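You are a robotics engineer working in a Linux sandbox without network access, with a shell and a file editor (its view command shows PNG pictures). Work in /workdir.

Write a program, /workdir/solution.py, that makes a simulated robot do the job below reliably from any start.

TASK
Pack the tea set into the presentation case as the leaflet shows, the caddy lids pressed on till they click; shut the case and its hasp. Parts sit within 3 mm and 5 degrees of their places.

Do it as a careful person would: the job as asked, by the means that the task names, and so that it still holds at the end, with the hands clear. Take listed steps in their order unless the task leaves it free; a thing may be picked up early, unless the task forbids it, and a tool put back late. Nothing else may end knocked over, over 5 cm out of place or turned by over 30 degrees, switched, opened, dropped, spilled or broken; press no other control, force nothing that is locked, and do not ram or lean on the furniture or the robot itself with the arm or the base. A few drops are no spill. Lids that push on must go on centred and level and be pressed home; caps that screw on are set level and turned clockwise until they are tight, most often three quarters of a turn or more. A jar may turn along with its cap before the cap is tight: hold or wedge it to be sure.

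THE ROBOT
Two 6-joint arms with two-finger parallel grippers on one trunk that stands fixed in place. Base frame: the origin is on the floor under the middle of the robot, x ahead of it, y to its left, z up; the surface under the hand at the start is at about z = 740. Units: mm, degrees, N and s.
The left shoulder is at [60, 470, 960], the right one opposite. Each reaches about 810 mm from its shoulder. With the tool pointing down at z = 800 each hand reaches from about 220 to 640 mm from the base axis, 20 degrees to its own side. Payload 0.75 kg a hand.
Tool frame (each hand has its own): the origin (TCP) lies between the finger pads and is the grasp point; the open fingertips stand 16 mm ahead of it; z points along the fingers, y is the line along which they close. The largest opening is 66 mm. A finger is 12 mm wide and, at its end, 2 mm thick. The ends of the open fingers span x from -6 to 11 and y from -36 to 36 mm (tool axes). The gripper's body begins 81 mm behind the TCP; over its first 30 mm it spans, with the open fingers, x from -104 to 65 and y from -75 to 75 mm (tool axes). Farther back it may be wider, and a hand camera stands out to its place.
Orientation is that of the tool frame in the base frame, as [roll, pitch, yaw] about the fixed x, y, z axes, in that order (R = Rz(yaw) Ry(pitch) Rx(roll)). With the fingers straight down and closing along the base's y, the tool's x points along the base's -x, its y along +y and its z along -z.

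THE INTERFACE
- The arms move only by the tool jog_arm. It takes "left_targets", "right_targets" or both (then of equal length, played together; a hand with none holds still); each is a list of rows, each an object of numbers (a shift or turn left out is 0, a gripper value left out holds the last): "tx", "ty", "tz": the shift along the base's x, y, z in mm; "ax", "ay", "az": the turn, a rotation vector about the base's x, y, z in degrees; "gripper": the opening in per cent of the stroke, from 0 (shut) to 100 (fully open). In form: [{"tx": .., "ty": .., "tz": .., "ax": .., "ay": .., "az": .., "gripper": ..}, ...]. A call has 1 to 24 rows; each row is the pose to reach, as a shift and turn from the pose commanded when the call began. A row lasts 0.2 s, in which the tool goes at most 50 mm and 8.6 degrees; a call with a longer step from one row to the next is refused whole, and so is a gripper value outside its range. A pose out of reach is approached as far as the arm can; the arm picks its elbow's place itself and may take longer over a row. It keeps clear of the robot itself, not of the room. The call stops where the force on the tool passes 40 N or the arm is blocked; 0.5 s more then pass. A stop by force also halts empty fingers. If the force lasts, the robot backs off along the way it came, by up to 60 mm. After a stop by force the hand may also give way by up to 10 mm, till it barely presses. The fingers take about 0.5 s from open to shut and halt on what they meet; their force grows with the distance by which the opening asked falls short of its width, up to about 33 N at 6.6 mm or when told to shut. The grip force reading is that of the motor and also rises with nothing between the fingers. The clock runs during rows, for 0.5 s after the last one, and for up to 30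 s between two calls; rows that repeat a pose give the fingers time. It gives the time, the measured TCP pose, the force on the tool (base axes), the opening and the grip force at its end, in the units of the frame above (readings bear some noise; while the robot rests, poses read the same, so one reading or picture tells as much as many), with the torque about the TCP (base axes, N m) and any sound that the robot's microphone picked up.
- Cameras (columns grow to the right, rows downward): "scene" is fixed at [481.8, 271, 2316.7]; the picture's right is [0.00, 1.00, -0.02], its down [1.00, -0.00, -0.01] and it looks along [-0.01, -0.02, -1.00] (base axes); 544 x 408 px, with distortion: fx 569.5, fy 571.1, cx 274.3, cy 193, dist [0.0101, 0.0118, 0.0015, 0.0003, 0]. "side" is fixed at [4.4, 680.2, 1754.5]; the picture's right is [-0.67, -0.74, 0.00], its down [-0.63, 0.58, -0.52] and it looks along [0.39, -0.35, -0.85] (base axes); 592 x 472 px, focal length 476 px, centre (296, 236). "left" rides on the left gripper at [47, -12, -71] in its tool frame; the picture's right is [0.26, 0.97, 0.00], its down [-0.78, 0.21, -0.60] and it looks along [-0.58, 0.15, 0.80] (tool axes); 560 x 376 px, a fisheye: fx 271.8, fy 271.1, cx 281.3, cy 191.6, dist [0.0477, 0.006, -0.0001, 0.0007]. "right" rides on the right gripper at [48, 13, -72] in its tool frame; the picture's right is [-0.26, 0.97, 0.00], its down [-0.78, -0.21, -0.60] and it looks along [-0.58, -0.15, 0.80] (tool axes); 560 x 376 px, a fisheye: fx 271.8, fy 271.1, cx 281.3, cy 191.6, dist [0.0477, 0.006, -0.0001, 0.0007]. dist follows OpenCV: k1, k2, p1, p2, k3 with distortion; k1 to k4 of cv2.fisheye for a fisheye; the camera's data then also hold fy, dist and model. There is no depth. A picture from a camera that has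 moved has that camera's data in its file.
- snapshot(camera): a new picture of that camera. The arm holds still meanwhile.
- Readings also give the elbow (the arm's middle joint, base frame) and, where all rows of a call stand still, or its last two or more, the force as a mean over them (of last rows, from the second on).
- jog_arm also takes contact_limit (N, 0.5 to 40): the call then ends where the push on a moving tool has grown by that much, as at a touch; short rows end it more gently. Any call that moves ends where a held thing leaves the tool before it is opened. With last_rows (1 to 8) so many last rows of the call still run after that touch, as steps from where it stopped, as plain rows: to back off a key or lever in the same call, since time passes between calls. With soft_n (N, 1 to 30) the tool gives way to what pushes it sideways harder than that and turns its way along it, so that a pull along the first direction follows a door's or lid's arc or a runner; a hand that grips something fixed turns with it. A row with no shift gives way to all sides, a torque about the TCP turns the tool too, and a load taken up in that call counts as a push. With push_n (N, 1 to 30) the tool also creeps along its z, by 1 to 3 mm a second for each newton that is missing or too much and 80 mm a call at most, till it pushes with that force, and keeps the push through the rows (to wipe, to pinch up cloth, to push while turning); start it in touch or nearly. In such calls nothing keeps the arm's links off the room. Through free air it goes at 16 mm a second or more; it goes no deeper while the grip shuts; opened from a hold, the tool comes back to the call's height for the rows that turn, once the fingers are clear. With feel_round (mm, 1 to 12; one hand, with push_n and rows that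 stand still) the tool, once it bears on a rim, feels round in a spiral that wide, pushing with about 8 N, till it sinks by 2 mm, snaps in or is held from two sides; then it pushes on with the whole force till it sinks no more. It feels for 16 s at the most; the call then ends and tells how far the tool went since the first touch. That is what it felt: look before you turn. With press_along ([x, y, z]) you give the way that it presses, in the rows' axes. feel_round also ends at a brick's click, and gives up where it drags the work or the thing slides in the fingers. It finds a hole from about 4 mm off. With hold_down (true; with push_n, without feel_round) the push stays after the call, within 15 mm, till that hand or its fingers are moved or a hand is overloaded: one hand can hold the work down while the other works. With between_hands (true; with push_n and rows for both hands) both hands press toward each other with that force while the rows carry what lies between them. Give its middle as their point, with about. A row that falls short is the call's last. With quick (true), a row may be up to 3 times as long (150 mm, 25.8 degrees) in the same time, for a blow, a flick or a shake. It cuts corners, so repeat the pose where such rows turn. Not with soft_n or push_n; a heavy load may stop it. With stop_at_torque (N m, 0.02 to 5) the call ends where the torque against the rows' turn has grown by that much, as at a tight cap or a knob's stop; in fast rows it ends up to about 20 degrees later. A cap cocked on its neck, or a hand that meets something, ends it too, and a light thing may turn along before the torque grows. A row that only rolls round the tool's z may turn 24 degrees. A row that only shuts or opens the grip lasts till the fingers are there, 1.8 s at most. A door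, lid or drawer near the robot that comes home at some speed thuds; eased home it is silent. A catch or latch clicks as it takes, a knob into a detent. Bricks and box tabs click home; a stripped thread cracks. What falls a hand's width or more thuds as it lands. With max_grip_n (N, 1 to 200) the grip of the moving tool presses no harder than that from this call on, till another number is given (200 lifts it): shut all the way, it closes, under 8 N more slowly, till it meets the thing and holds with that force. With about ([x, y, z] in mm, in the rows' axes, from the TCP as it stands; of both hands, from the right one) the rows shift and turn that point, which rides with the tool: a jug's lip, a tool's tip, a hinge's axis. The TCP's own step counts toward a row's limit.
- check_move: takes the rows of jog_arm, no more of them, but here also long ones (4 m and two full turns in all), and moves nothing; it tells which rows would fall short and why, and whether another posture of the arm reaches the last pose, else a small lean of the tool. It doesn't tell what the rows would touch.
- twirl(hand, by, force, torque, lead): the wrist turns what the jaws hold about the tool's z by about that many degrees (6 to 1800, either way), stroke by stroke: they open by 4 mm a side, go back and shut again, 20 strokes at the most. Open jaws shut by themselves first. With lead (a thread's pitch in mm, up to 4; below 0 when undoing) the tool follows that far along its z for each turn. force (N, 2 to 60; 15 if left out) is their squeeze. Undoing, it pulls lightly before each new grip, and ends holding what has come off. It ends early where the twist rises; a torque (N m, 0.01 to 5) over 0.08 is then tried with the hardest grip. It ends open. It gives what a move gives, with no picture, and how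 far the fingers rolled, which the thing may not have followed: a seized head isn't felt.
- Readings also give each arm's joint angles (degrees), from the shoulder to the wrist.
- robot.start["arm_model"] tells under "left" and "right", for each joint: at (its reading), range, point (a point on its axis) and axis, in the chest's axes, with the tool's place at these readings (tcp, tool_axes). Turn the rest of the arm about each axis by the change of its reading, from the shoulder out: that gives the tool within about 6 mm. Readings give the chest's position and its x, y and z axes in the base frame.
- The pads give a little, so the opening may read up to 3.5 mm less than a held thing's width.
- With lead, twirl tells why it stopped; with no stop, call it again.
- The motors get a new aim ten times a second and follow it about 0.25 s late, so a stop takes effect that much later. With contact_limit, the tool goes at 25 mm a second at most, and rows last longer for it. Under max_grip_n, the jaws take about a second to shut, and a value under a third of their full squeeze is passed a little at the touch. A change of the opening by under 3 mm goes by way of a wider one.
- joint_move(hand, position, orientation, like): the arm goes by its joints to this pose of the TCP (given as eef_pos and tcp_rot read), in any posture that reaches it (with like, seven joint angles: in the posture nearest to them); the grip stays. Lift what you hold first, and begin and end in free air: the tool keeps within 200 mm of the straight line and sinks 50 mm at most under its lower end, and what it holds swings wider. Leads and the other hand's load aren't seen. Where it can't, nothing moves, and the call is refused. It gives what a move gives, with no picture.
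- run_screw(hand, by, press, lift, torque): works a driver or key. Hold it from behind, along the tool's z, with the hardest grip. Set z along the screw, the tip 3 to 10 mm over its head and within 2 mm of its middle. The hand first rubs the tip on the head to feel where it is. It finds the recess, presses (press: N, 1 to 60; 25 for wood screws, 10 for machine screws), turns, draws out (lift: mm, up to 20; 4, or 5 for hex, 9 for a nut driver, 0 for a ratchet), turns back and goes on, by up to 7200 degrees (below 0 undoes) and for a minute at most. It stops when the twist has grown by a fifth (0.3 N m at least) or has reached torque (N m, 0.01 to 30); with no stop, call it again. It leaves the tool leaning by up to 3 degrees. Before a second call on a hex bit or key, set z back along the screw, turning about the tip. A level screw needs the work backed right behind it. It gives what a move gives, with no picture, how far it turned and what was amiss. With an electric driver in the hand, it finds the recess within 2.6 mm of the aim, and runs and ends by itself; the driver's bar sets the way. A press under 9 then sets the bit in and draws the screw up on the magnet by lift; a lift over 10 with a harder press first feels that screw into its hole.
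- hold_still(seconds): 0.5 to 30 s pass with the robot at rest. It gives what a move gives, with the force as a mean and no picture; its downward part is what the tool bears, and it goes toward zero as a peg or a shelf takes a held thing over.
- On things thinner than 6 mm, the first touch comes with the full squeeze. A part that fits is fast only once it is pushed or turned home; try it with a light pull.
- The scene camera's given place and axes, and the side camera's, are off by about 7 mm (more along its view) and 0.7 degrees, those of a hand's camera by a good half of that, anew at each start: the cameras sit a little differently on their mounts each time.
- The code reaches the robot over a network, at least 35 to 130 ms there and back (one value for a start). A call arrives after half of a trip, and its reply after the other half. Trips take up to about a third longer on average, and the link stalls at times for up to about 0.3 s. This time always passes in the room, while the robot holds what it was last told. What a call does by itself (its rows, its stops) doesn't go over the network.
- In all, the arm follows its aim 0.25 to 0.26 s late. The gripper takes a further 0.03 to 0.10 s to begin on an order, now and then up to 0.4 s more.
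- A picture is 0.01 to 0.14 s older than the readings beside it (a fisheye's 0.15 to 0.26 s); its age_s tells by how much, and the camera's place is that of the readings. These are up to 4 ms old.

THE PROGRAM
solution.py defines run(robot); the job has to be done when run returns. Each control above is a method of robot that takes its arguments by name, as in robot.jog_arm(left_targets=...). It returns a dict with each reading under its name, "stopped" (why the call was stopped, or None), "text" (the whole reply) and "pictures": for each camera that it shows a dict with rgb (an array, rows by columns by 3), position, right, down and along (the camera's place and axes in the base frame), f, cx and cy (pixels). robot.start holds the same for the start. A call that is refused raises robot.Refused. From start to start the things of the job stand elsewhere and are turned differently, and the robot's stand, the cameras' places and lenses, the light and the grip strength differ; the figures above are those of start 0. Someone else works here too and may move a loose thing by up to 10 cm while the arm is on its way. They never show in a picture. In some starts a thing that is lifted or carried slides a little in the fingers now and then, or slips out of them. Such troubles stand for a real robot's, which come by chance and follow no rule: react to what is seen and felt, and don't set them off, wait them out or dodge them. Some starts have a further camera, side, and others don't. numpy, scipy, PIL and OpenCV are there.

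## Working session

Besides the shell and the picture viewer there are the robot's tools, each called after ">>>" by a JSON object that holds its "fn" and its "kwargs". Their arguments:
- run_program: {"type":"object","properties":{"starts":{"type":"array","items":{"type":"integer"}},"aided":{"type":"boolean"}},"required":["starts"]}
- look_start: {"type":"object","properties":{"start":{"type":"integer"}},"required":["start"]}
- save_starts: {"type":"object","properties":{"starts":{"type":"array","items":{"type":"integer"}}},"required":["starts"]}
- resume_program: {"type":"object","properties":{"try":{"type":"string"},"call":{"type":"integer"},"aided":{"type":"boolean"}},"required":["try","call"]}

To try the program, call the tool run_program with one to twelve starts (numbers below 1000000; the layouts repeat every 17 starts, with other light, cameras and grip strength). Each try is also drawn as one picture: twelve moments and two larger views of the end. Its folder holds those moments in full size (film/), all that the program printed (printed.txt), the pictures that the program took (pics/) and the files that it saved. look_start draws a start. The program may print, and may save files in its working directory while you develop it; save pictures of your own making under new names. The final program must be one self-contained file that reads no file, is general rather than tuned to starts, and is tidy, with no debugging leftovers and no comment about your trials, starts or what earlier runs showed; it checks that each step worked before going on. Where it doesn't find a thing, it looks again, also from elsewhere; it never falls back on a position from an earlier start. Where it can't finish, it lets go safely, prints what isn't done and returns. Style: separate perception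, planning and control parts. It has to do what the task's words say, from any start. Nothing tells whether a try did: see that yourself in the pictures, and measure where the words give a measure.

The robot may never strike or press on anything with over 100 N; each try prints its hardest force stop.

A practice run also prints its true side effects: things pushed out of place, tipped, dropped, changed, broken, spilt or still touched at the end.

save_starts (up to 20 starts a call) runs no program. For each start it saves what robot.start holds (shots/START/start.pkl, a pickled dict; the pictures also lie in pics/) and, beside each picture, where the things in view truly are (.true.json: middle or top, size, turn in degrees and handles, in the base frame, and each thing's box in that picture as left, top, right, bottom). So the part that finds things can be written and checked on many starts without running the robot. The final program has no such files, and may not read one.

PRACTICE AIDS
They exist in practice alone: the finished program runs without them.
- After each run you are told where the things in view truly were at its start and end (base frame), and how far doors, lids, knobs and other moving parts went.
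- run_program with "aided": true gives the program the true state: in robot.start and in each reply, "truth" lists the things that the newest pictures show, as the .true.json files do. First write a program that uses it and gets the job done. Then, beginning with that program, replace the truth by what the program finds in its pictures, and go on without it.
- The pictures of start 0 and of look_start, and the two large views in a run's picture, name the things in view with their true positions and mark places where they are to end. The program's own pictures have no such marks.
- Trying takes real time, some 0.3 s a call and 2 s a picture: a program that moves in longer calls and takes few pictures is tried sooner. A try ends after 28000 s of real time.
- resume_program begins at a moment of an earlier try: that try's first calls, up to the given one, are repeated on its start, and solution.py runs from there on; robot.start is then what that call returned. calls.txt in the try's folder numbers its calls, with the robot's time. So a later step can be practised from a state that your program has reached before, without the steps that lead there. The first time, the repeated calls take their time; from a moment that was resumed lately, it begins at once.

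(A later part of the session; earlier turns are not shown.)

View /workdir/runs/025_start2/film.png

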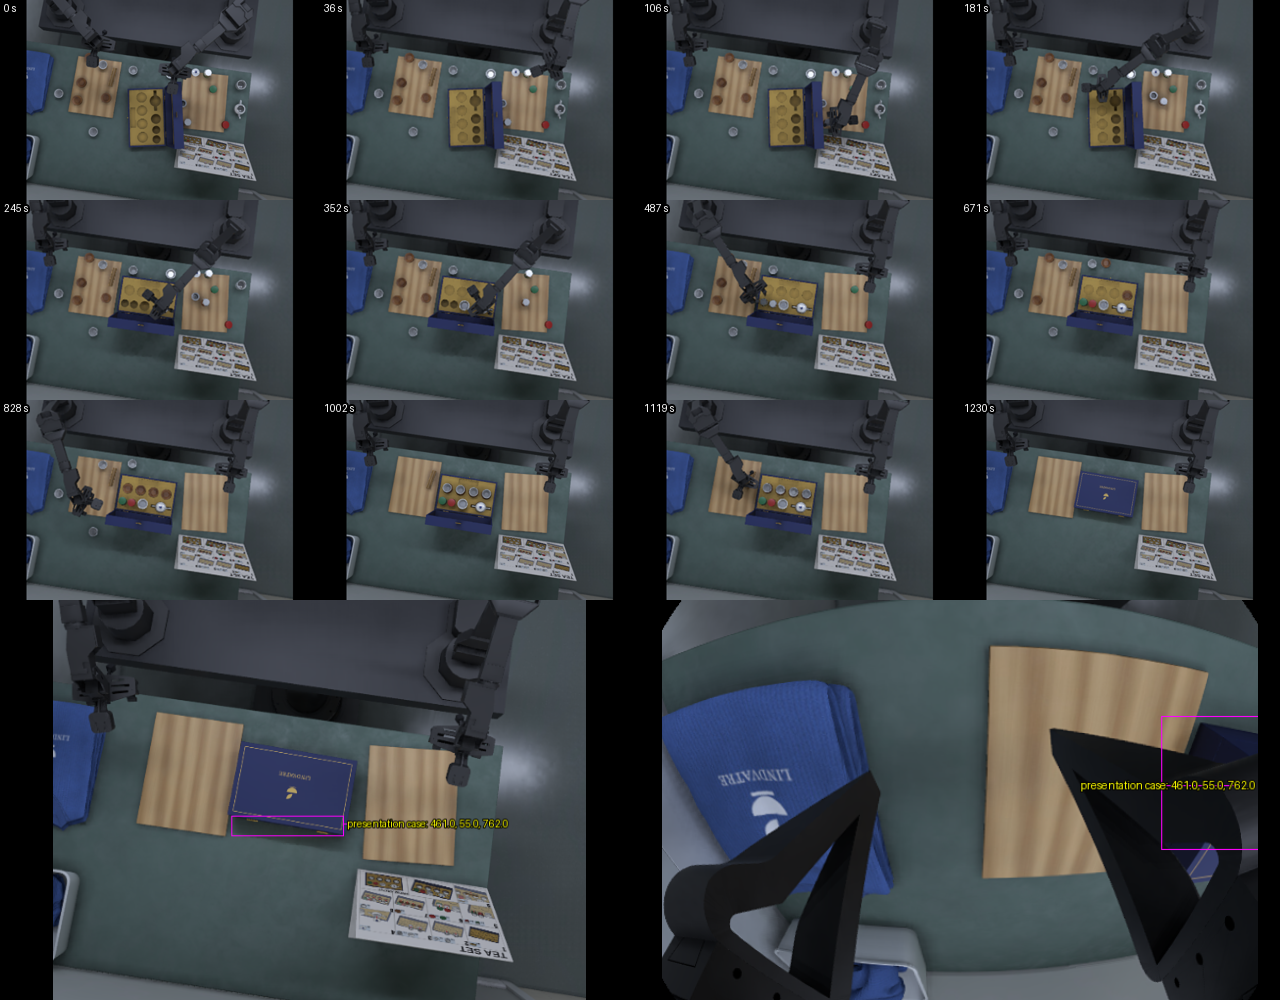

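```bash
cd /workdir; ls; wc -l src/*.py; cat build; cat exp/e13.py
```

```text
__pycache__
build
dev.py
ed.py
exp
fpall
lg
mont.py
pics
py
resume.txt
runs
shots
sol.py
solution.py
src
start0
v
   168 src/a_base.py
    90 src/b_arm.py
    65 src/c_colour.py
   209 src/d_edges.py
   164 src/e_shapes.py
   213 src/e_turned.py
   111 src/f_layout.py
   160 src/g_calibration.py
    69 src/h_eyes.py
   210 src/i_world.py
   124 src/j_eyes.py
   253 src/j_find.py
    87 src/j_track.py
   126 src/k_plan.py
   291 src/l_grasp.py
   122 src/l_haul.py
    41 src/l_places.py
    56 src/l_shut.py
   175 src/m_control.py
   155 src/n_rig.py
   214 src/o_handle.py
    59 src/o_shut.py
   130 src/p_job.py
  3292 total
#!/bin/bash
cd /workdir; cat src/*.py "$@" > solution.py; python3 -m py_compile solution.py && wc -l solution.py

_stock = Rig.take_stock
def take_stock(self):
    _DEV['stock'] = _DEV.get('stock', 0) + 1
    if _DEV['stock'] > 7: raise SystemError('too many surveys')
    _stock(self)
Rig.take_stock = take_stock
def run(robot):
    robot, job = dev_begin(robot)
    job = job or Job(robot)
    job.inspected = getattr(job, 'inspected', False)
    for p in job.world.parts: p.tries = getattr(p, 'tries', 0)
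    try:
        job.work()
        print('DONE')
    except (Trouble, SystemError) as e:
        print('FAILED', e)
    checkpoint(job, 'end')
    print('calls', robot.n, 'cpu %.0f' % time.process_time(), 'case', job.world.case[:2, 3], heading(job.world.case[:3, 0]), 'missing', [s.name for s in job.world.missing()])
```

```bash
cd /workdir; cat src/p_job.py
```

```text
# ======================================================================
# The job
# ======================================================================

MISHAPS = (Trouble, ValueError, IndexError, cv2.error)


class Job:
    """Does the steps in their order, and recovers from what goes wrong in them."""

    def __init__(self, robot):
        self.rig = Rig(robot)
        self.world, self.handler = self.rig.world, Handler(self.rig)
        self.inspected = False

    def work(self):
        world, hauler, closer = self.world, Hauler(self.rig), Closer(self.rig)
        self.insist('finding the parts', lambda: world.parts, self.rig.take_stock)
        self.insist('turning the case toward the robot', lambda: any(part.place for part in world.parts) or hauler.is_done(), hauler.step, 16)
        for _ in range(3):
            for place in PLACES:
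                self.insist('packing the ' + place.name, lambda: world.packed(place), lambda: self.fill(place), 12)
            self.insist('checking the parts', lambda: self.inspected or self.open_places(), self.inspect)
            if self.inspected:
                break
        else:
            raise Trouble('parts keep leaving their places')
        self.insist('shutting the lid', lambda: not world.lid_angle, closer.lower_lid)
        self.insist('shutting the hasp', lambda: world.hasp_shut, closer.push_hasp)
        self.insist('clearing the hands', lambda: all(map(self.rig.is_parked, self.rig.arms)), self.rig.park_both)

    def open_places(self):
        return [place for place in PLACES if not self.world.packed(place)]

    def insist(self, what, is_done, step, tries=4):
        """Repeats a step till it is done; after each mishap it recovers first."""
        mishap = None
        for _ in range(tries):
            try:
                if mishap:
                    self.recover(mishap)
                    mishap = None
                if is_done():
                    return
                checkpoint(self, what)  #DEV
                step()
            except MISHAPS as raised:
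                mishap = raised
                print('%s: %s' % (what, mishap))
                dev_trouble(mishap)  #DEV
        if mishap or not is_done():
            raise Trouble(what + ' has failed')

    def recover(self, mishap):
        """Frees the hands, and looks again at whatever may have moved."""
        rig, lost = self.rig, mishap.part if isinstance(mishap, Lost) else None
        self.world.parts = [part for part in self.world.parts if part is not lost]
        for arm in rig.arms:
            if arm.load is lost:
                arm.carry(None, None)
            if not rig.is_parked(arm):
                if not arm.load:
                    arm.set_gap(min(arm.gap + 8.0, FULL_GAP))
                if arm.pose[2, 3] < TABLE_Z + 130.0:
                    arm.follow([shifted(arm.pose, 40.0 * UP) if arm.load else backed_off(arm.pose, 50.0)], CREEP, free=False)
        if lost:
            return rig.take_stock()
        rig.get_bearings()
        for arm in rig.arms:
            if arm.load:
                self.handler.put(arm, LegPlanner(rig, arm.load).way_down(arm))

    def fill(self, place):
        """Carries a part one leg toward the place; what has fallen into the case comes first."""
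        world = self.world
        loose = [part for part in world.parts if not part.place]
        fallen = [part for part in loose if world.over_case(part.middle)]
        parts = [part for part in fallen or loose if part.shape is place.shape]
        if fallen and not parts:
            part, leg = fallen[0], LegPlanner(self.rig, fallen[0]).fetch()
            if not leg:
                raise Trouble('no way is found to take the %s out' % part.shape.name)
        elif parts:
            part, leg = plan_leg(self.rig, parts, world.target_at(place))
        else:
            return self.rig.take_stock()
        say(' leg', place.name, leg.arm.side, 'risk %.2f' % leg.risk, 'lean %.0f' % lean_of(part.T @ leg.grasp), 'tilt %.0f' % part.tilt, 'final' if leg.target.place else leg.target.T[:3, 3])  #DEV
        self.handler.carry(part, leg)

    def inspect(self):
        """Looks at each part that lies uppermost in the case, and closer at one that seems to be off its place."""
        rig, world = self.rig, self.world
        parts = [world.packed(place) for place in PLACES if not any(other.base is place for other in PLACES)]
        tops = np.array([apply(part.T, UP * part.shape.height) for part in parts])
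        views = rig.survey(tops)

        def sits(part, views):
            seen = see_packed(world, views, part, part.place)
            say('   inspected', part.place.name, 'merit %.2f' % seen.merit, len(views))  #DEV
            return seen.merit > SEEN and world.is_seated(seen, part.place, 2.0)

        for part, top in zip(parts, tops):
            if not sits(part, [view for view, _ in best_sights(world, views, top, 2)]) and not sits(part, rig.close_looks(top)):
                raise Lost(part, 'has left its place')
        self.inspected = True

    def give_up(self, reason):
        """Sets down what is held, clears the hands, and says what is not done."""
        for _ in range(3):
            try:
                self.recover(reason)
                self.rig.park_both()
                break
            except MISHAPS as raised:
                reason = raised
        left = ['the %s is not packed' % place.name for place in self.open_places()]
        left += ['the lid is not shut'] * bool(self.world.lid_angle) + ['the hasp is not shut'] * (not self.world.hasp_shut)
        print('Not done: %s.' % '; '.join(left or ['the hands are not clear']))


def run(robot):
    job = Job(robot)
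    try:
        job.work()
        print('The tea set is packed; the case and its hasp are shut.')
    except Trouble as trouble:
        print('Giving up: %s.' % trouble)
        job.give_up(trouble)
```

```bash
cd /workdir; cat src/a_base.py src/b_arm.py src/c_colour.py; grep -c '#DEV' src/*.py; wc -c src/*.py | tail -1
```

```text
import math
import time

import cv2
import numpy as np
from scipy.optimize import linear_sum_assignment
from scipy.spatial.transform import Rotation

cv2.setNumThreads(1)

# ======================================================================
# Geometry: poses are 4x4 matrices in mm; angles are degrees
# ======================================================================

UP = np.array([0.0, 0.0, 1.0])


def vec(*values):
    return np.array(values, float)


def unit(v):
    return v / (np.linalg.norm(v, axis=-1, keepdims=True) + 1e-12)


def norm(v):
    return float(np.linalg.norm(v))


def wrap(angle):
    return (angle + 180.0) % 360.0 - 180.0


def heading(v):
    return math.degrees(math.atan2(v[1], v[0]))


def bearing(angle):
    return vec(math.cos(math.radians(angle)), math.sin(math.radians(angle)), 0.0)


def angle_between(a, b):
    return math.degrees(math.atan2(norm(np.cross(a, b)), float(np.dot(a, b))))


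def turn(rotvec):
    """Rotation matrix of a rotation vector in degrees."""
    return cv2.Rodrigues(np.radians(np.asarray(rotvec, float)))[0]


def turn_of(R):
    return Rotation.from_matrix(R).as_rotvec(degrees=True)


def turn_z(angle):
    return turn([0.0, 0.0, angle])


def turn_onto(a, b):
    """The least rotation that takes direction a to direction b."""
    axis = np.cross(a, b)
    if norm(axis) < 1e-9:
        return np.eye(3) if np.dot(a, b) > 0 else turn(180 * unit(np.cross(a, a[[1, 2, 0]] + [0.1, 0, 0])))
    return turn(unit(axis) * angle_between(a, b))


def pose(p=(0.0, 0.0, 0.0), R=None):
    T = np.eye(4)
    T[:3, 3] = p
    if R is not None:
        T[:3, :3] = R
    return T


def inverse(T):
    return pose(-T[:3, :3].T @ T[:3, 3], T[:3, :3].T)


def apply(T, points):
    return np.asarray(points, float) @ T[:3, :3].T + T[:3, 3]


def shifted(T, shift):
    return pose(T[:3, 3] + shift, T[:3, :3])


def turned_about(T, point, R):
    return pose(point + R @ (T[:3, 3] - point), R @ T[:3, :3])


def difference(goal, T):
    """Shift and rotation vector, in the base's axes, that take T to goal."""
    return np.r_[goal[:3, 3] - T[:3, 3], turn_of(goal[:3, :3] @ T[:3, :3].T)]


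def moved(T, step):
    return pose(T[:3, 3] + step[:3], turn(step[3:]) @ T[:3, :3])


def tool_axes(azimuth, lean=0.0, roll=0.0):
    """Tool pointing down, its fingers leaning toward the azimuth, then rolled about its own z."""
    return turn_z(azimuth) @ turn([0.0, -lean, 0.0]) @ np.diag([-1.0, 1.0, -1.0]) @ turn_z(roll)


# ======================================================================
# Cameras
# ======================================================================

class Lens:
    """Maps between pixels and directions in a camera's own axes."""

    def __init__(self, picture):
        self.f = vec(picture['f'], picture.get('fy', picture['f']))
        self.c = vec(picture['cx'], picture['cy']) - 0.5
        self.fisheye = picture.get('model') == 'fisheye'
        self.k = np.r_[picture.get('dist', np.zeros(5)), np.zeros(5)][:5]
        self.height, self.width = picture['rgb'].shape[:2]

    def _bend(self, theta):
        t = theta * theta
        k = self.k
        return 1 + t * (k[0] + t * (k[1] + t * (k[2] + t * k[3])))

    def _distort(self, x, y):
        k1, k2, p1, p2, k3 = self.k
        r = np.minimum(x * x + y * y, 4.0)
        g = 1 + r * (k1 + r * (k2 + r * k3))
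        return (x * g + 2 * p1 * x * y + p2 * (r + 2 * x * x),
                y * g + p1 * (r + 2 * y * y) + 2 * p2 * x * y)

    def project(self, P):
        x, y, z = P[..., 0], P[..., 1], P[..., 2]
        if self.fisheye:
            r = np.hypot(x, y) + 1e-9
            theta = np.arctan2(r, z)
            s = theta * self._bend(theta) / r
            u, v = x * s, y * s
        else:
            z = np.maximum(z, 1.0)
            u, v = self._distort(x / z, y / z)
        return np.stack([u, v], -1) * self.f + self.c

    def rays(self, pixels):
        q = (np.asarray(pixels, float) - self.c) / self.f
        u, v = q[..., 0], q[..., 1]
        if self.fisheye:
            r = np.hypot(u, v) + 1e-9
            theta = r
            for _ in range(12):
                theta = r / self._bend(theta)
            s = np.sin(theta) / r
            return np.stack([u * s, v * s, np.cos(theta)], -1)
        x, y = u, v
        for _ in range(8):
            a, b = self._distort(x, y)
            x, y = x + u - a, y + v - b
        return unit(np.stack([x, y, np.ones_like(x)], -1))


def camera_pose(picture):
    axes = np.array([picture['right'], picture['down'], picture['along']], float).T
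    return pose(picture['position'], Rotation.from_matrix(axes).as_matrix())


def read_pose(reading, side):
    R = Rotation.from_euler('xyz', reading[side + '_tcp_rot'], degrees=True).as_matrix()
    return pose(reading[side + '_eef_pos'], R)

# ======================================================================
# The arm's geometry
# ======================================================================

SIDES = ('left', 'right')
REAL_JOINTS = [0, 1, 3, 4, 5, 6]


def spin(axis, angles):
    """Rotation matrices about the y (1) or z (2) axis for an array of angles."""
    c, s = np.cos(np.radians(angles)), np.sin(np.radians(angles))
    R = np.zeros(np.shape(angles) + (3, 3))
    i, j = (axis + 1) % 3, (axis + 2) % 3
    R[..., axis, axis] = 1.0
    R[..., i, i], R[..., i, j], R[..., j, i], R[..., j, j] = c, -s, s, c
    return R


class Linkage:
    """Kinematics of one arm. Its angles are waist, shoulder, elbow, forearm roll, wrist pitch and tool roll."""
    errors = np.zeros(6)  # how far the joints truly stand beyond what their motors read

    def __init__(self, start, side):
        model = start['arm_model'][side]
        point, at = np.array(model['point'], float), np.array(model['at'], float)
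        self.side = side
        self.shoulder = point[1] + np.round(np.array(start['chest position'], float) / 5) * 5
        upper = point[3] - point[1]
        self.upper = norm(upper)
        self.bend = angle_between(upper, UP) * np.sign(upper[0]) - at[1]
        self.fore = norm(point[5] - point[3])
        self.hand = norm(np.array(model['tcp']) - point[5])
        mirror = np.sign(model['axis'][0][2])
        self.signs = vec(mirror, 1, 1, mirror, 1, mirror)
        self.limits = np.sort(np.array(model['range'], float)[REAL_JOINTS] * self.signs[:, None], 1)

    def angles(self, reading):
        return np.array(reading[self.side + '_joint angles'], float)[REAL_JOINTS] * self.signs

    def frames(self, a):
        """Elbow, wrist, the forearm's axes and the tool's pose."""
        waist = spin(2, a[..., 0])
        elbow = self.shoulder + (waist @ spin(1, a[..., 1] + self.bend))[..., 2] * self.upper
        fore = waist @ spin(1, a[..., 1] + a[..., 2]) @ spin(2, a[..., 3])
        wrist = elbow + fore[..., 2] * self.fore
        T = np.zeros(a.shape[:-1] + (4, 4))
        T[..., :3, :3] = fore @ spin(1, a[..., 4]) @ spin(2, a[..., 5])
        T[..., :3, 3] = wrist + T[..., :3, 2] * self.hand
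        T[..., 3, 3] = 1.0
        return elbow, wrist, fore, T

    def tool(self, a):
        return self.frames(a)[3]

    def loads(self, a):
        """How gravity loads each joint, in units of what it bears with its link level."""
        elbow, _, fore, T = self.frames(a)
        across = spin(2, a[..., 0])[..., 1]
        hand = np.cross(T[..., :3, 2], -UP)
        forearm = np.cross(fore[..., 2], -UP) + 0.4 * hand
        upper = np.cross(unit(elbow - self.shoulder), -UP) + 0.7 * forearm
        moments = [0 * hand, upper * across, forearm * across, hand * fore[..., 2], hand * fore[..., 1], 0 * hand]
        return np.stack(moments, -1).sum(-2)

    def solve(self, T):
        """Angles for the poses, and how many millimetres of reach or degrees of travel each leaves to spare."""
        d = T[..., :3, 3] - T[..., :3, 2] * self.hand - self.shoulder
        out, span = np.hypot(d[..., 0], d[..., 1]), np.linalg.norm(d, axis=-1)
        u, f = self.upper, self.fore
        lift = np.degrees(np.arccos(np.clip((u * u + span ** 2 - f * f) / (2 * u * span), -1, 1)))
        fold = np.degrees(np.arccos(np.clip((span ** 2 - u * u - f * f) / (2 * u * f), -1, 1)))
        waist = np.degrees(np.arctan2(d[..., 1], d[..., 0]))
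        shoulder = np.degrees(np.arctan2(out, d[..., 2])) - lift - self.bend
        elbow = fold + self.bend
        W = np.swapaxes(spin(2, waist) @ spin(1, shoulder + elbow), -1, -2) @ T[..., :3, :3]
        a = np.stack([waist, shoulder, elbow,
                      np.degrees(np.arctan2(W[..., 1, 2], W[..., 0, 2])),
                      np.degrees(np.arccos(np.clip(W[..., 2, 2], -1, 1))),
                      np.degrees(np.arctan2(W[..., 2, 1], -W[..., 2, 0]))], -1)
        travel = np.minimum(a - self.errors - self.limits[:, 0], self.limits[:, 1] - a + self.errors) - 0.5
        spare = np.minimum.reduce([u + f - span, 1.5 * travel.min(-1), a[..., 4] - 6.0,
                                   110.0 - np.abs(a[..., 3])])
        return a, spare

    def azimuth(self, point):
        return heading(point - self.shoulder)

    def distance(self, point):
        return norm((point - self.shoulder)[:2])


# ======================================================================
# Perception: materials, told apart by their tint (log of red and of blue over green)
# ======================================================================

DARK, TABLE, GREY, BOARD, LINING, BAMBOO, BROWN, RED, RUST, GREEN, OLIVE, NAVY, CLOTH = range(13)

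TINT_STREAKS = [
    (TABLE, (-0.22, -0.06), (-0.14, -0.04)), (GREY, (-0.04, 0.0), (0.04, -0.10)),
    (GREY, (-0.03, 0.0), (-0.03, 0.14)), (BOARD, (0.13, -0.25), (0.215, -0.37)),
    (LINING, (0.16, -0.52), (0.36, -1.30)), (BAMBOO, (0.24, -0.46), (0.37, -0.70)),
    (BROWN, (0.26, -0.16), (0.42, -0.52)), (BROWN, (0.42, -0.52), (0.54, -0.90)),
    (RED, (0.50, -0.02), (1.40, -0.08)), (RUST, (0.65, -0.38), (1.20, -0.42)),
    (GREEN, (-0.38, -0.24), (-0.95, -0.47)), (OLIVE, (-0.12, -0.52), (-0.60, -0.54)),
    (NAVY, (-0.07, 0.33), (-0.22, 0.65)), (CLOTH, (-0.27, 0.44), (-0.55, 0.70))]
TINT_STEP, TINT_SPAN = 0.01, 1.6


def material_table():
    axis = np.arange(-TINT_SPAN, TINT_SPAN, TINT_STEP) + TINT_STEP / 2
    tints = np.stack(np.meshgrid(axis, axis, indexing='ij'), -1)
    distances = []
    for _, a, b in TINT_STREAKS:
        a, b = vec(*a), vec(*b)
        along = np.clip((tints - a) @ (b - a) / norm(b - a) ** 2, 0, 1)
        distances.append(np.linalg.norm(tints - a - along[..., None] * (b - a), axis=-1))
    return np.array([streak[0] for streak in TINT_STREAKS], np.uint8)[np.argmin(distances, 0)]


MATERIAL_OF_TINT = material_table()


def tint_cells(image):
    level = np.log(cv2.GaussianBlur(image, (0, 0), 0.5) + 3)
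    cells = (level[..., [0, 2]] - level[..., [1]] + TINT_SPAN) / TINT_STEP
    return np.clip(cells, 0, len(MATERIAL_OF_TINT) - 1).astype(int)


def materials(image):
    cells = tint_cells(image)
    return np.where(image.max(2) < 16, DARK, MATERIAL_OF_TINT[cells[..., 0], cells[..., 1]]).astype(np.uint8)


def among(labels, kinds):
    table = np.zeros(256, bool)
    table[list(kinds)] = True
    return table[labels]


def white_balance(picture):
    """Gains that give the table top and the wooden boards their known tints."""
    image = np.asarray(picture['rgb'])[..., :3].astype(np.float32)
    cells = tint_cells(image)[image.max(2) > 45]
    counts = np.zeros(MATERIAL_OF_TINT.shape)
    np.add.at(counts, (cells[:, 0], cells[:, 1]), 1)
    counts = cv2.GaussianBlur(counts, (0, 0), 1.5)
    span = 18

    def around(tint):
        i, j = (round((t + TINT_SPAN) / TINT_STEP) for t in tint)
        return counts[i - span:i + span + 1, j - span:j + span + 1]

    both = around((-0.17, -0.05)) * (around((0.17, -0.32)) + 0.1 * around((0.18, -0.6)))
    i, j = np.unravel_index(both.argmax(), both.shape)
    return np.exp(-vec(i - span + 0.5, 0, j - span + 0.5) * TINT_STEP)
src/a_base.py:0
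src/b_arm.py:0
src/c_colour.py:0
src/d_edges.py:0
src/e_shapes.py:0
src/e_turned.py:0
src/f_layout.py:1
src/g_calibration.py:0
src/h_eyes.py:0
src/i_world.py:1
src/j_eyes.py:0
src/j_find.py:0
src/j_track.py:1
src/k_plan.py:0
src/l_grasp.py:1
src/l_haul.py:0
src/l_places.py:0
src/l_shut.py:0
src/m_control.py:2
src/n_rig.py:1
src/o_handle.py:16
src/o_shut.py:8
src/p_job.py:4
163232 total
```

```bash
cd /workdir; cat src/m_control.py src/n_rig.py
```

```text
# ======================================================================
# Control: moving a soft arm accurately
# ======================================================================

ROW_KEYS = ('tx', 'ty', 'tz', 'ax', 'ay', 'az')
CREEP = (10.0, 4.0)


class Drive:
    """A Kalman filter on how an arm trails its command: by gravity, by a dead band against its motion, and by a drift.

    The commanded pose itself is never read, so a shift of it and a turn about its own axes are estimated too.
    """
    OFFSET, SAG, BAND, DRIFT = (slice(i, i + 6) for i in range(0, 24, 6))
    NOISE, WANDER = vec(0.12, 0.1, 0.12, 0.14, 0.15, 0.2), vec(0.05, 0.14, 0.12, 0.1, 0.1, 0.08)

    def __init__(self, linkage, angles):
        self.linkage = linkage
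        self.x = np.r_[np.zeros(6), 0, -0.8, -0.55, -0.4, -0.2, 0, 0.11, 0.68, 0.43, 0.09, 0.12, 0.18, np.zeros(6)]
        self.P = np.diag(np.r_[np.zeros(6), 0, 0.12, 0.15, 0.6, 0.5, 0, 0.03, 0.08, 0.06, 0.04, 0.04, 0.05, self.WANDER] ** 2)
        self.command = None
        self.restart(angles)

    def restart(self, angles):
        """Guesses the command afresh from where the arm rests."""
        self.command = self.linkage.tool(angles + self.lag(angles, 0.0))
        self.P[self.OFFSET], self.P[:, self.OFFSET] = 0.0, 0.0
        self.P[self.OFFSET, self.OFFSET] = np.diag(vec(3.0, 3.0, 4.0, 0.8, 0.8, 0.4) ** 2)

    def terms(self, angles, lead):
        """The factors of the sags, the dead bands and the drifts in the joints' lags; lead is from -1 to 1."""
        loads = self.linkage.loads(angles)
        return loads, lead * (1 + vec(0, 0.8, 0.3, 0, 0, 0) * (np.abs(loads) - 1)), np.ones_like(loads)

    def lag(self, angles, lead):
        return sum(term * self.x[block] for term, block in zip(self.terms(angles, lead), (self.SAG, self.BAND, self.DRIFT)))

    def wander(self, travel):
        keep = 0.97 * math.exp(-travel / 40.0)
        self.x[self.DRIFT] *= keep
        self.P[self.DRIFT] *= keep
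        self.P[:, self.DRIFT] *= keep
        self.P[self.DRIFT, self.DRIFT] += np.diag(self.WANDER ** 2 * (1 - keep ** 2))

    def _offset(self, step):
        return pose(self.command[:3, 3] + step[:3], self.command[:3, :3] @ turn(step[3:]))

    def learn(self, angles, lead, slid):
        """Takes in where the joints that slid came to rest."""
        aims = self.linkage.solve(np.array([self._offset(step) for step in np.vstack([np.zeros(6), 0.01 * np.eye(6)])]))[0]
        H = np.hstack([(aims[0] - aims[1:]).T / 0.01] + [np.diag(term) for term in self.terms(angles, lead)])[slid]
        surprise = (aims[0] - angles - self.lag(angles, lead))[slid]
        S = H @ self.P @ H.T + np.diag(self.NOISE[slid] ** 2)
        S *= max(1.0, surprise @ np.linalg.solve(S, surprise) / 20.0)
        gain = self.P @ H.T @ np.linalg.inv(S)
        self.x += gain @ surprise
        self.P -= gain @ H @ self.P
        self.command = self._offset(self.x[self.OFFSET])
        self.x[self.OFFSET] = 0.0


class Arm:
    """Takes a tool to true poses."""

    def __init__(self, robot, side, calibration):
        self.robot, self.side, self.calibration = robot, side, calibration
        self.linkage = calibration.linkages[side]
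        self.load, self.hold, self.clicked = None, None, False
        self.take(robot.start)
        self.drive = Drive(self.linkage, self.angles)

    def take(self, reading):
        self.angles = self.linkage.solve(read_pose(reading, self.side))[0]
        self.gap = reading[self.side + '_finger_gap']
        self.force = np.array(reading[self.side + '_force'], float)
        self.calibration.travel(self.side, self.angles)
        self.carry(self.load, self.hold)

    def carry(self, part, hold):
        """From now on the part, if any, rides with the tool, at the pose hold in its frame."""
        self.load, self.hold = part, hold
        if part:
            part.T = self.pose @ hold

    def balls(self, gap=0.0):
        """The hand, with the fingers at least so wide, and its load, as balls in the tool's frame."""
        balls = hand_balls(max(self.gap, gap))
        if self.load:
            points = apply(self.hold, np.vstack(self.load.shape.hulls))
            balls = np.vstack([balls, np.c_[points, np.zeros(len(points))]])
        return balls

    @property
    def pose(self):
        return self.calibration.tool(self.side, self.angles)

    def send(self, commands, **options):
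        """Plays commanded poses; gap sets the fingers' opening (mm) from the first row on."""
        gap = options.pop('gap', None)
        extra = {} if gap is None else {'gripper': float(np.clip(100.0 * gap / FULL_GAP, 0.0, 100.0))}
        commands = [T for a, b in zip([self.drive.command] + commands, commands) for T in between(a, b, 48.0, 8.3)]
        for first in range(0, len(commands), 24):
            chunk, begin = commands[first:first + 24], self.angles
            rows = [dict(zip(ROW_KEYS, difference(T, self.drive.command).tolist()), **extra) for T in chunk]
            try:
                reply = self.robot.jog_arm(**{self.side + '_targets': rows}, **options)
            except self.robot.Refused as refusal:
                raise Trouble('a move was refused: %s' % refusal)
            self.take(reply)
            self.clicked |= any(sound in (reply.get('heard') or '') for sound in ('snap', 'click'))
            self.drive.command = chunk[-1]
            self.drive.wander(norm(self.angles - begin))
            if reply['stopped']:
                self.drive.restart(self.angles)
                break
        if self.load and gap is None and self.gap < self.load.shape.width - 7.0:
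            raise Lost(self.load, 'has slipped out of the fingers')
        return reply

    def follow(self, path, pace=(36.0, 7.0), free=True, rest=1, **options):
        """Moves through true poses. Only a free move, which touches nothing, tells how the joints trail."""
        path = [T for a, b in zip([self.pose] + list(path), path) for T in between(a, b, *pace)]
        goals = self.calibration.angles_for(self.side, np.array(path))[0]
        begin, leads = self.angles, [np.zeros(6)]
        for step in np.diff(np.vstack([begin, goals]), axis=0):
            leads.append(np.clip(leads[-1] + 14.0 * step, -1.0, 1.0))
        aims = np.clip(goals + self.drive.lag(goals, np.array(leads[1:])), *(self.linkage.limits + [0.2, -0.2]).T)
        commands = list(self.linkage.tool(aims))
        reply = self.send(commands + commands[-1:] * rest, **options)
        slid = (np.abs(leads[-1]) > 0.95) & (np.abs(self.angles - begin) > 0.06)
        if free and not reply['stopped'] and slid.any():
            self.drive.learn(self.angles, leads[-1], slid)
        return reply

    def miss(self, T, point=(0.0, 0.0, 0.0)):
        """How far a point of the tool is from where it is with the tool at T."""
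        return apply(self.pose, point) - apply(T, point)

    def height_over(self, seat):
        """How far the load's foot is above where it is with the tool at the seat."""
        return self.miss(seat, self.hold[:3, 3])[2]

    def settle(self, T, tolerance, point=(0.0, 0.0, 0.0), tries=4):
        """Corrects the pose till the point is within the tolerance, or twice that in height."""
        for _ in range(tries):
            if norm(self.miss(T, point) * vec(1, 1, 0.5)) < tolerance:
                break
            self.follow([T], rest=2)
        return norm(self.miss(T, point) * vec(1, 1, 0.5))

    def reach_in(self, goal, clear):
        """Comes along the tool's axis to a pose, slowly over the last stretch; tells whether it got there."""
        near = backed_off(goal, clear)
        self.follow([near], rest=2)
        self.settle(near, 1.5)
        self.follow([goal], CREEP, rest=2)
        say('   reached', self.miss(goal))  #DEV
        return norm(self.miss(goal)) < 7.0 and self.settle(goal, 1.6, tries=2) < 3.5

    def descend(self, seat, height, enough):
        """Lowers the load toward a height over its seat, and once more if that is not enough."""
        aim = height
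        for _ in range(2):
            self.follow([shifted(seat, UP * aim)], (4.0, 4.0) if self.height_over(seat) < aim + 14.0 else CREEP, free=False, rest=2)
            say('   lowered', self.miss(seat, self.hold[:3, 3]), 'aim %.1f' % aim)  #DEV
            if self.height_over(seat) < enough:
                break
            aim -= min(self.height_over(seat) - height, 3.5)

    def back_off(self, distance=HOVER):
        self.follow([backed_off(self.pose, min(20.0, distance)), backed_off(self.pose, distance)], (20.0, 6.0), rest=2)

    def set_gap(self, gap, **options):
        return self.send([self.drive.command], gap=gap, **options)


class Rig:
    """Both arms, with their cameras, in the world."""

    def __init__(self, robot):
        self.robot = robot
        self.calibration = Calibration(robot.start, {side: Linkage(robot.start, side) for side in SIDES})
        self.world = World(self.calibration)
        self.eyes = Eyes(robot, self.world)
        self.arms = [Arm(robot, side, self.calibration) for side in SIDES]

    def other(self, arm):
        return self.arms[arm is self.arms[0]]

    def parking_pose(self, arm):
        y = self.world.middle[1]
        point = vec(330.0, max(y + 380.0, 430.0) if arm.side == 'left' else max(y - 480.0, -470.0), 960.0)
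        return pose(point, tool_axes(arm.linkage.azimuth(point)))

    def parked_hand(self, arm):
        return block(*HAND_BOUNDS, self.parking_pose(arm))

    def solids_for(self, arm, but=()):
        """All that the arm has to keep clear of, the other hand as it is parked included."""
        return self.world.solids(but) + [self.parked_hand(self.other(arm))]

    def is_parked(self, arm):
        return norm(arm.miss(self.parking_pose(arm))) < 30.0

    def park(self, arm):
        if not self.is_parked(arm):
            idle = block(*HAND_BOUNDS, self.other(arm).pose)
            self._go(arm, self.parking_pose(arm), self.world.solids([arm.load]) + [idle], None if arm.load else FULL_GAP)

    def park_both(self):
        for arm in self.arms:
            self.park(arm)

    def travel(self, arm, goal, gap=None):
        """Takes the hand and its load to a pose, after the other one has made way."""
        self.park(self.other(arm))
        self._go(arm, goal, self.solids_for(arm, [arm.load]), gap)

    def _go(self, arm, goal, solids, gap):
        for margin in (20.0, 12.0, 5.0):
            route = plan_route(arm.linkage, arm.pose, goal, arm.balls(gap or 0.0), solids, margin)
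            if route is not None:
                stopped = arm.follow(route, rest=2, gap=gap)['stopped']
                if stopped or arm.settle(goal, 12.0, tries=1) > 15.0:
                    raise Trouble('the %s arm was held up on its way' % arm.side)
                return
        raise Trouble('the %s arm finds no free way' % arm.side)

    def get_bearings(self):
        """Moves the hands aside and finds the case and the boards; gives the view from above."""
        if not self.world.board_names and not self.world.survey_from_above(self.eyes.overhead(self.robot.start['pictures']['scene'])):
            raise Trouble('the case or a board is not in sight')
        self.park_both()
        return self.eyes.find_landmarks()

    def take_stock(self):
        """Looks for the parts whose places are not known, and takes closer looks at whatever is in doubt."""
        world = self.world
        world.unknown = []
        views = self.survey(self.busy_points(self.get_bearings()))
        visited = []
        for rounds_left in (3, 2, 1, 0):
            found, doubtful = find_parts(world, views, world.middle[:2] + (-230, -600), world.middle[:2] + (330, 580))
            fresh = [spot for spot in doubtful if all(norm(spot - other) > 25.0 for other in visited)]
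            unsure = [part for part in found if rounds_left and any(norm((part.middle - spot)[:2]) < 35.0 for spot in fresh)]
            world.parts += [part for part in found if part not in unsure]
            say('  stock', [(p.shape.name, round(p.merit, 2), p.middle.round(), round(p.tilt)) for p in found if p.merit < 0.7 or len(found) < 4], 'unsure', len(unsure), 'spots', len(fresh), 'missing', [s.name for s in world.missing()])  #DEV
            world.unknown = [spot for spot in doubtful if world.missing()
                             and all(norm((part.middle - spot)[:2]) > 35.0 for part in world.parts)]
            if not world.missing() or not fresh or not rounds_left:
                return
            for spot in fresh[:len(world.missing()) + 1]:
                visited.append(spot)
                views += self.close_looks(spot)

    def close_looks(self, spot):
        """Up to two close views of a spot, from different sides."""
        options = []
        for arm in self.arms:
            poses = close_viewpoints(arm.linkage, spot + 10.0 * UP)
            eyes = (poses @ self.calibration.mount(arm.side))[:, :3, 3]
            good = arm_room(arm.linkage, poses, hand_balls(FULL_GAP), self.solids_for(arm)) > 14.0
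            good &= ~self.world.behind_case(eyes, spot[None], 10.0)[:, 0]
            options += [(arm, T, unit(eye - spot)) for T, eye in zip(poses[good], eyes[good])]
        views = []
        while options and len(views) < 2:
            arm, T, sight = max(options, key=lambda option: option[2][2] - 0.1 * self.is_parked(option[0]))
            options = [option for option in options if angle_between(option[2], sight) > 28.0]
            self.travel(arm, T, FULL_GAP)
            views.append(self.eyes.look(arm))
        return views

    def outlooks(self, arm, points):
        """The poses from which the arm's camera can look down at the table, each with how well it shows each point."""
        poses = viewpoints(arm.linkage)
        poses = poses[arm_room(arm.linkage, poses, hand_balls(FULL_GAP), self.solids_for(arm)) > 25.0]
        cameras = poses @ self.calibration.mount(arm.side)
        return poses, np.concatenate([sight_quality(self.world, self.eyes.blank[arm.side], cameras[i:i + 100], points)
                                      for i in range(0, len(poses), 100)])

    def acquaint(self, arm):
        """Takes the view that shows most of the landmarks, to learn the arm's errors."""
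        world = self.world
        points = np.vstack([apply(T, world.landmark_outline(name, 900.0 * UP).point[::3] + UP)
                            for name, T in world.landmarks().items()])
        poses, qualities = self.outlooks(arm, points)
        self.travel(arm, poses[np.sqrt(qualities).sum(1).argmax()], FULL_GAP)
        return self.eyes.look(arm)

    def survey(self, points, most=16):
        """Takes views till each point has been shown well twice; gives the views."""
        options = [(arm, T, quality) for arm in self.arms for T, quality in zip(*self.outlooks(arm, points))]
        qualities = np.array([option[2] for option in options])
        places = np.array([option[1][:3, 3] for option in options])
        chosen, need, enough = [], np.full(len(points), 2.0), max(0.03 * len(points), 1.5)
        while len(chosen) < most:
            gains = np.minimum(qualities, need) @ np.minimum(need, 1.5)
            if gains.max() < enough:
                break
            best = gains.argmax()
            chosen.append(options[best][:2])
            need = np.maximum(need - qualities[best], 0.0)
            nearby = np.linalg.norm(places - places[best], axis=1) < 90.0
            qualities[nearby] *= np.where(qualities[best] > 0.2, 0.2, 1.0)
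        views = []
        for arm in sorted(self.arms, key=self.is_parked):
            poses = [T for owner, T in chosen if owner is arm]
            if not self.world.parts:
                views.append(self.acquaint(arm))
            while poses:
                nearest = np.argmin([norm((arm.linkage.solve(T)[0] - arm.angles) * vec(2, 2, 2, 1, 1, 0.5)) for T in poses])
                self.travel(arm, poses.pop(nearest), FULL_GAP)
                views.append(self.eyes.look(arm))
        for view in views:
            self.eyes.relocate(view)
        return views

    def busy_points(self, view):
        """Points of the work area in which an overhead view shows neither bare ground nor a known part."""
        chart, world = Chart(view, TABLE_Z + 15.0), self.world
        known = np.zeros_like(view.hidden)
        for hull in world.covers():
            paint_hull(known, view, hull)
        busy = ~among(chart.labels, (TABLE, BOARD)) & (sample(grown(known, 2), view.project(chart.points)) == 0)
        busy = cv2.dilate(cv2.morphologyEx(np.uint8(busy), cv2.MORPH_OPEN, np.ones((3, 3))), np.ones((5, 5)))
        points = chart.points[::5, ::5][busy[::5, ::5] > 0]
        points = points[world.in_work_area(points) & ~world.over_case(points, 15.0)]
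        in_case = apply(world.case, [(x, y, INSERT_TOP) for x in range(-140, 141, 35) for y in range(-80, 81, 40)])
        return np.vstack([points, in_case]) if world.parts else points
```

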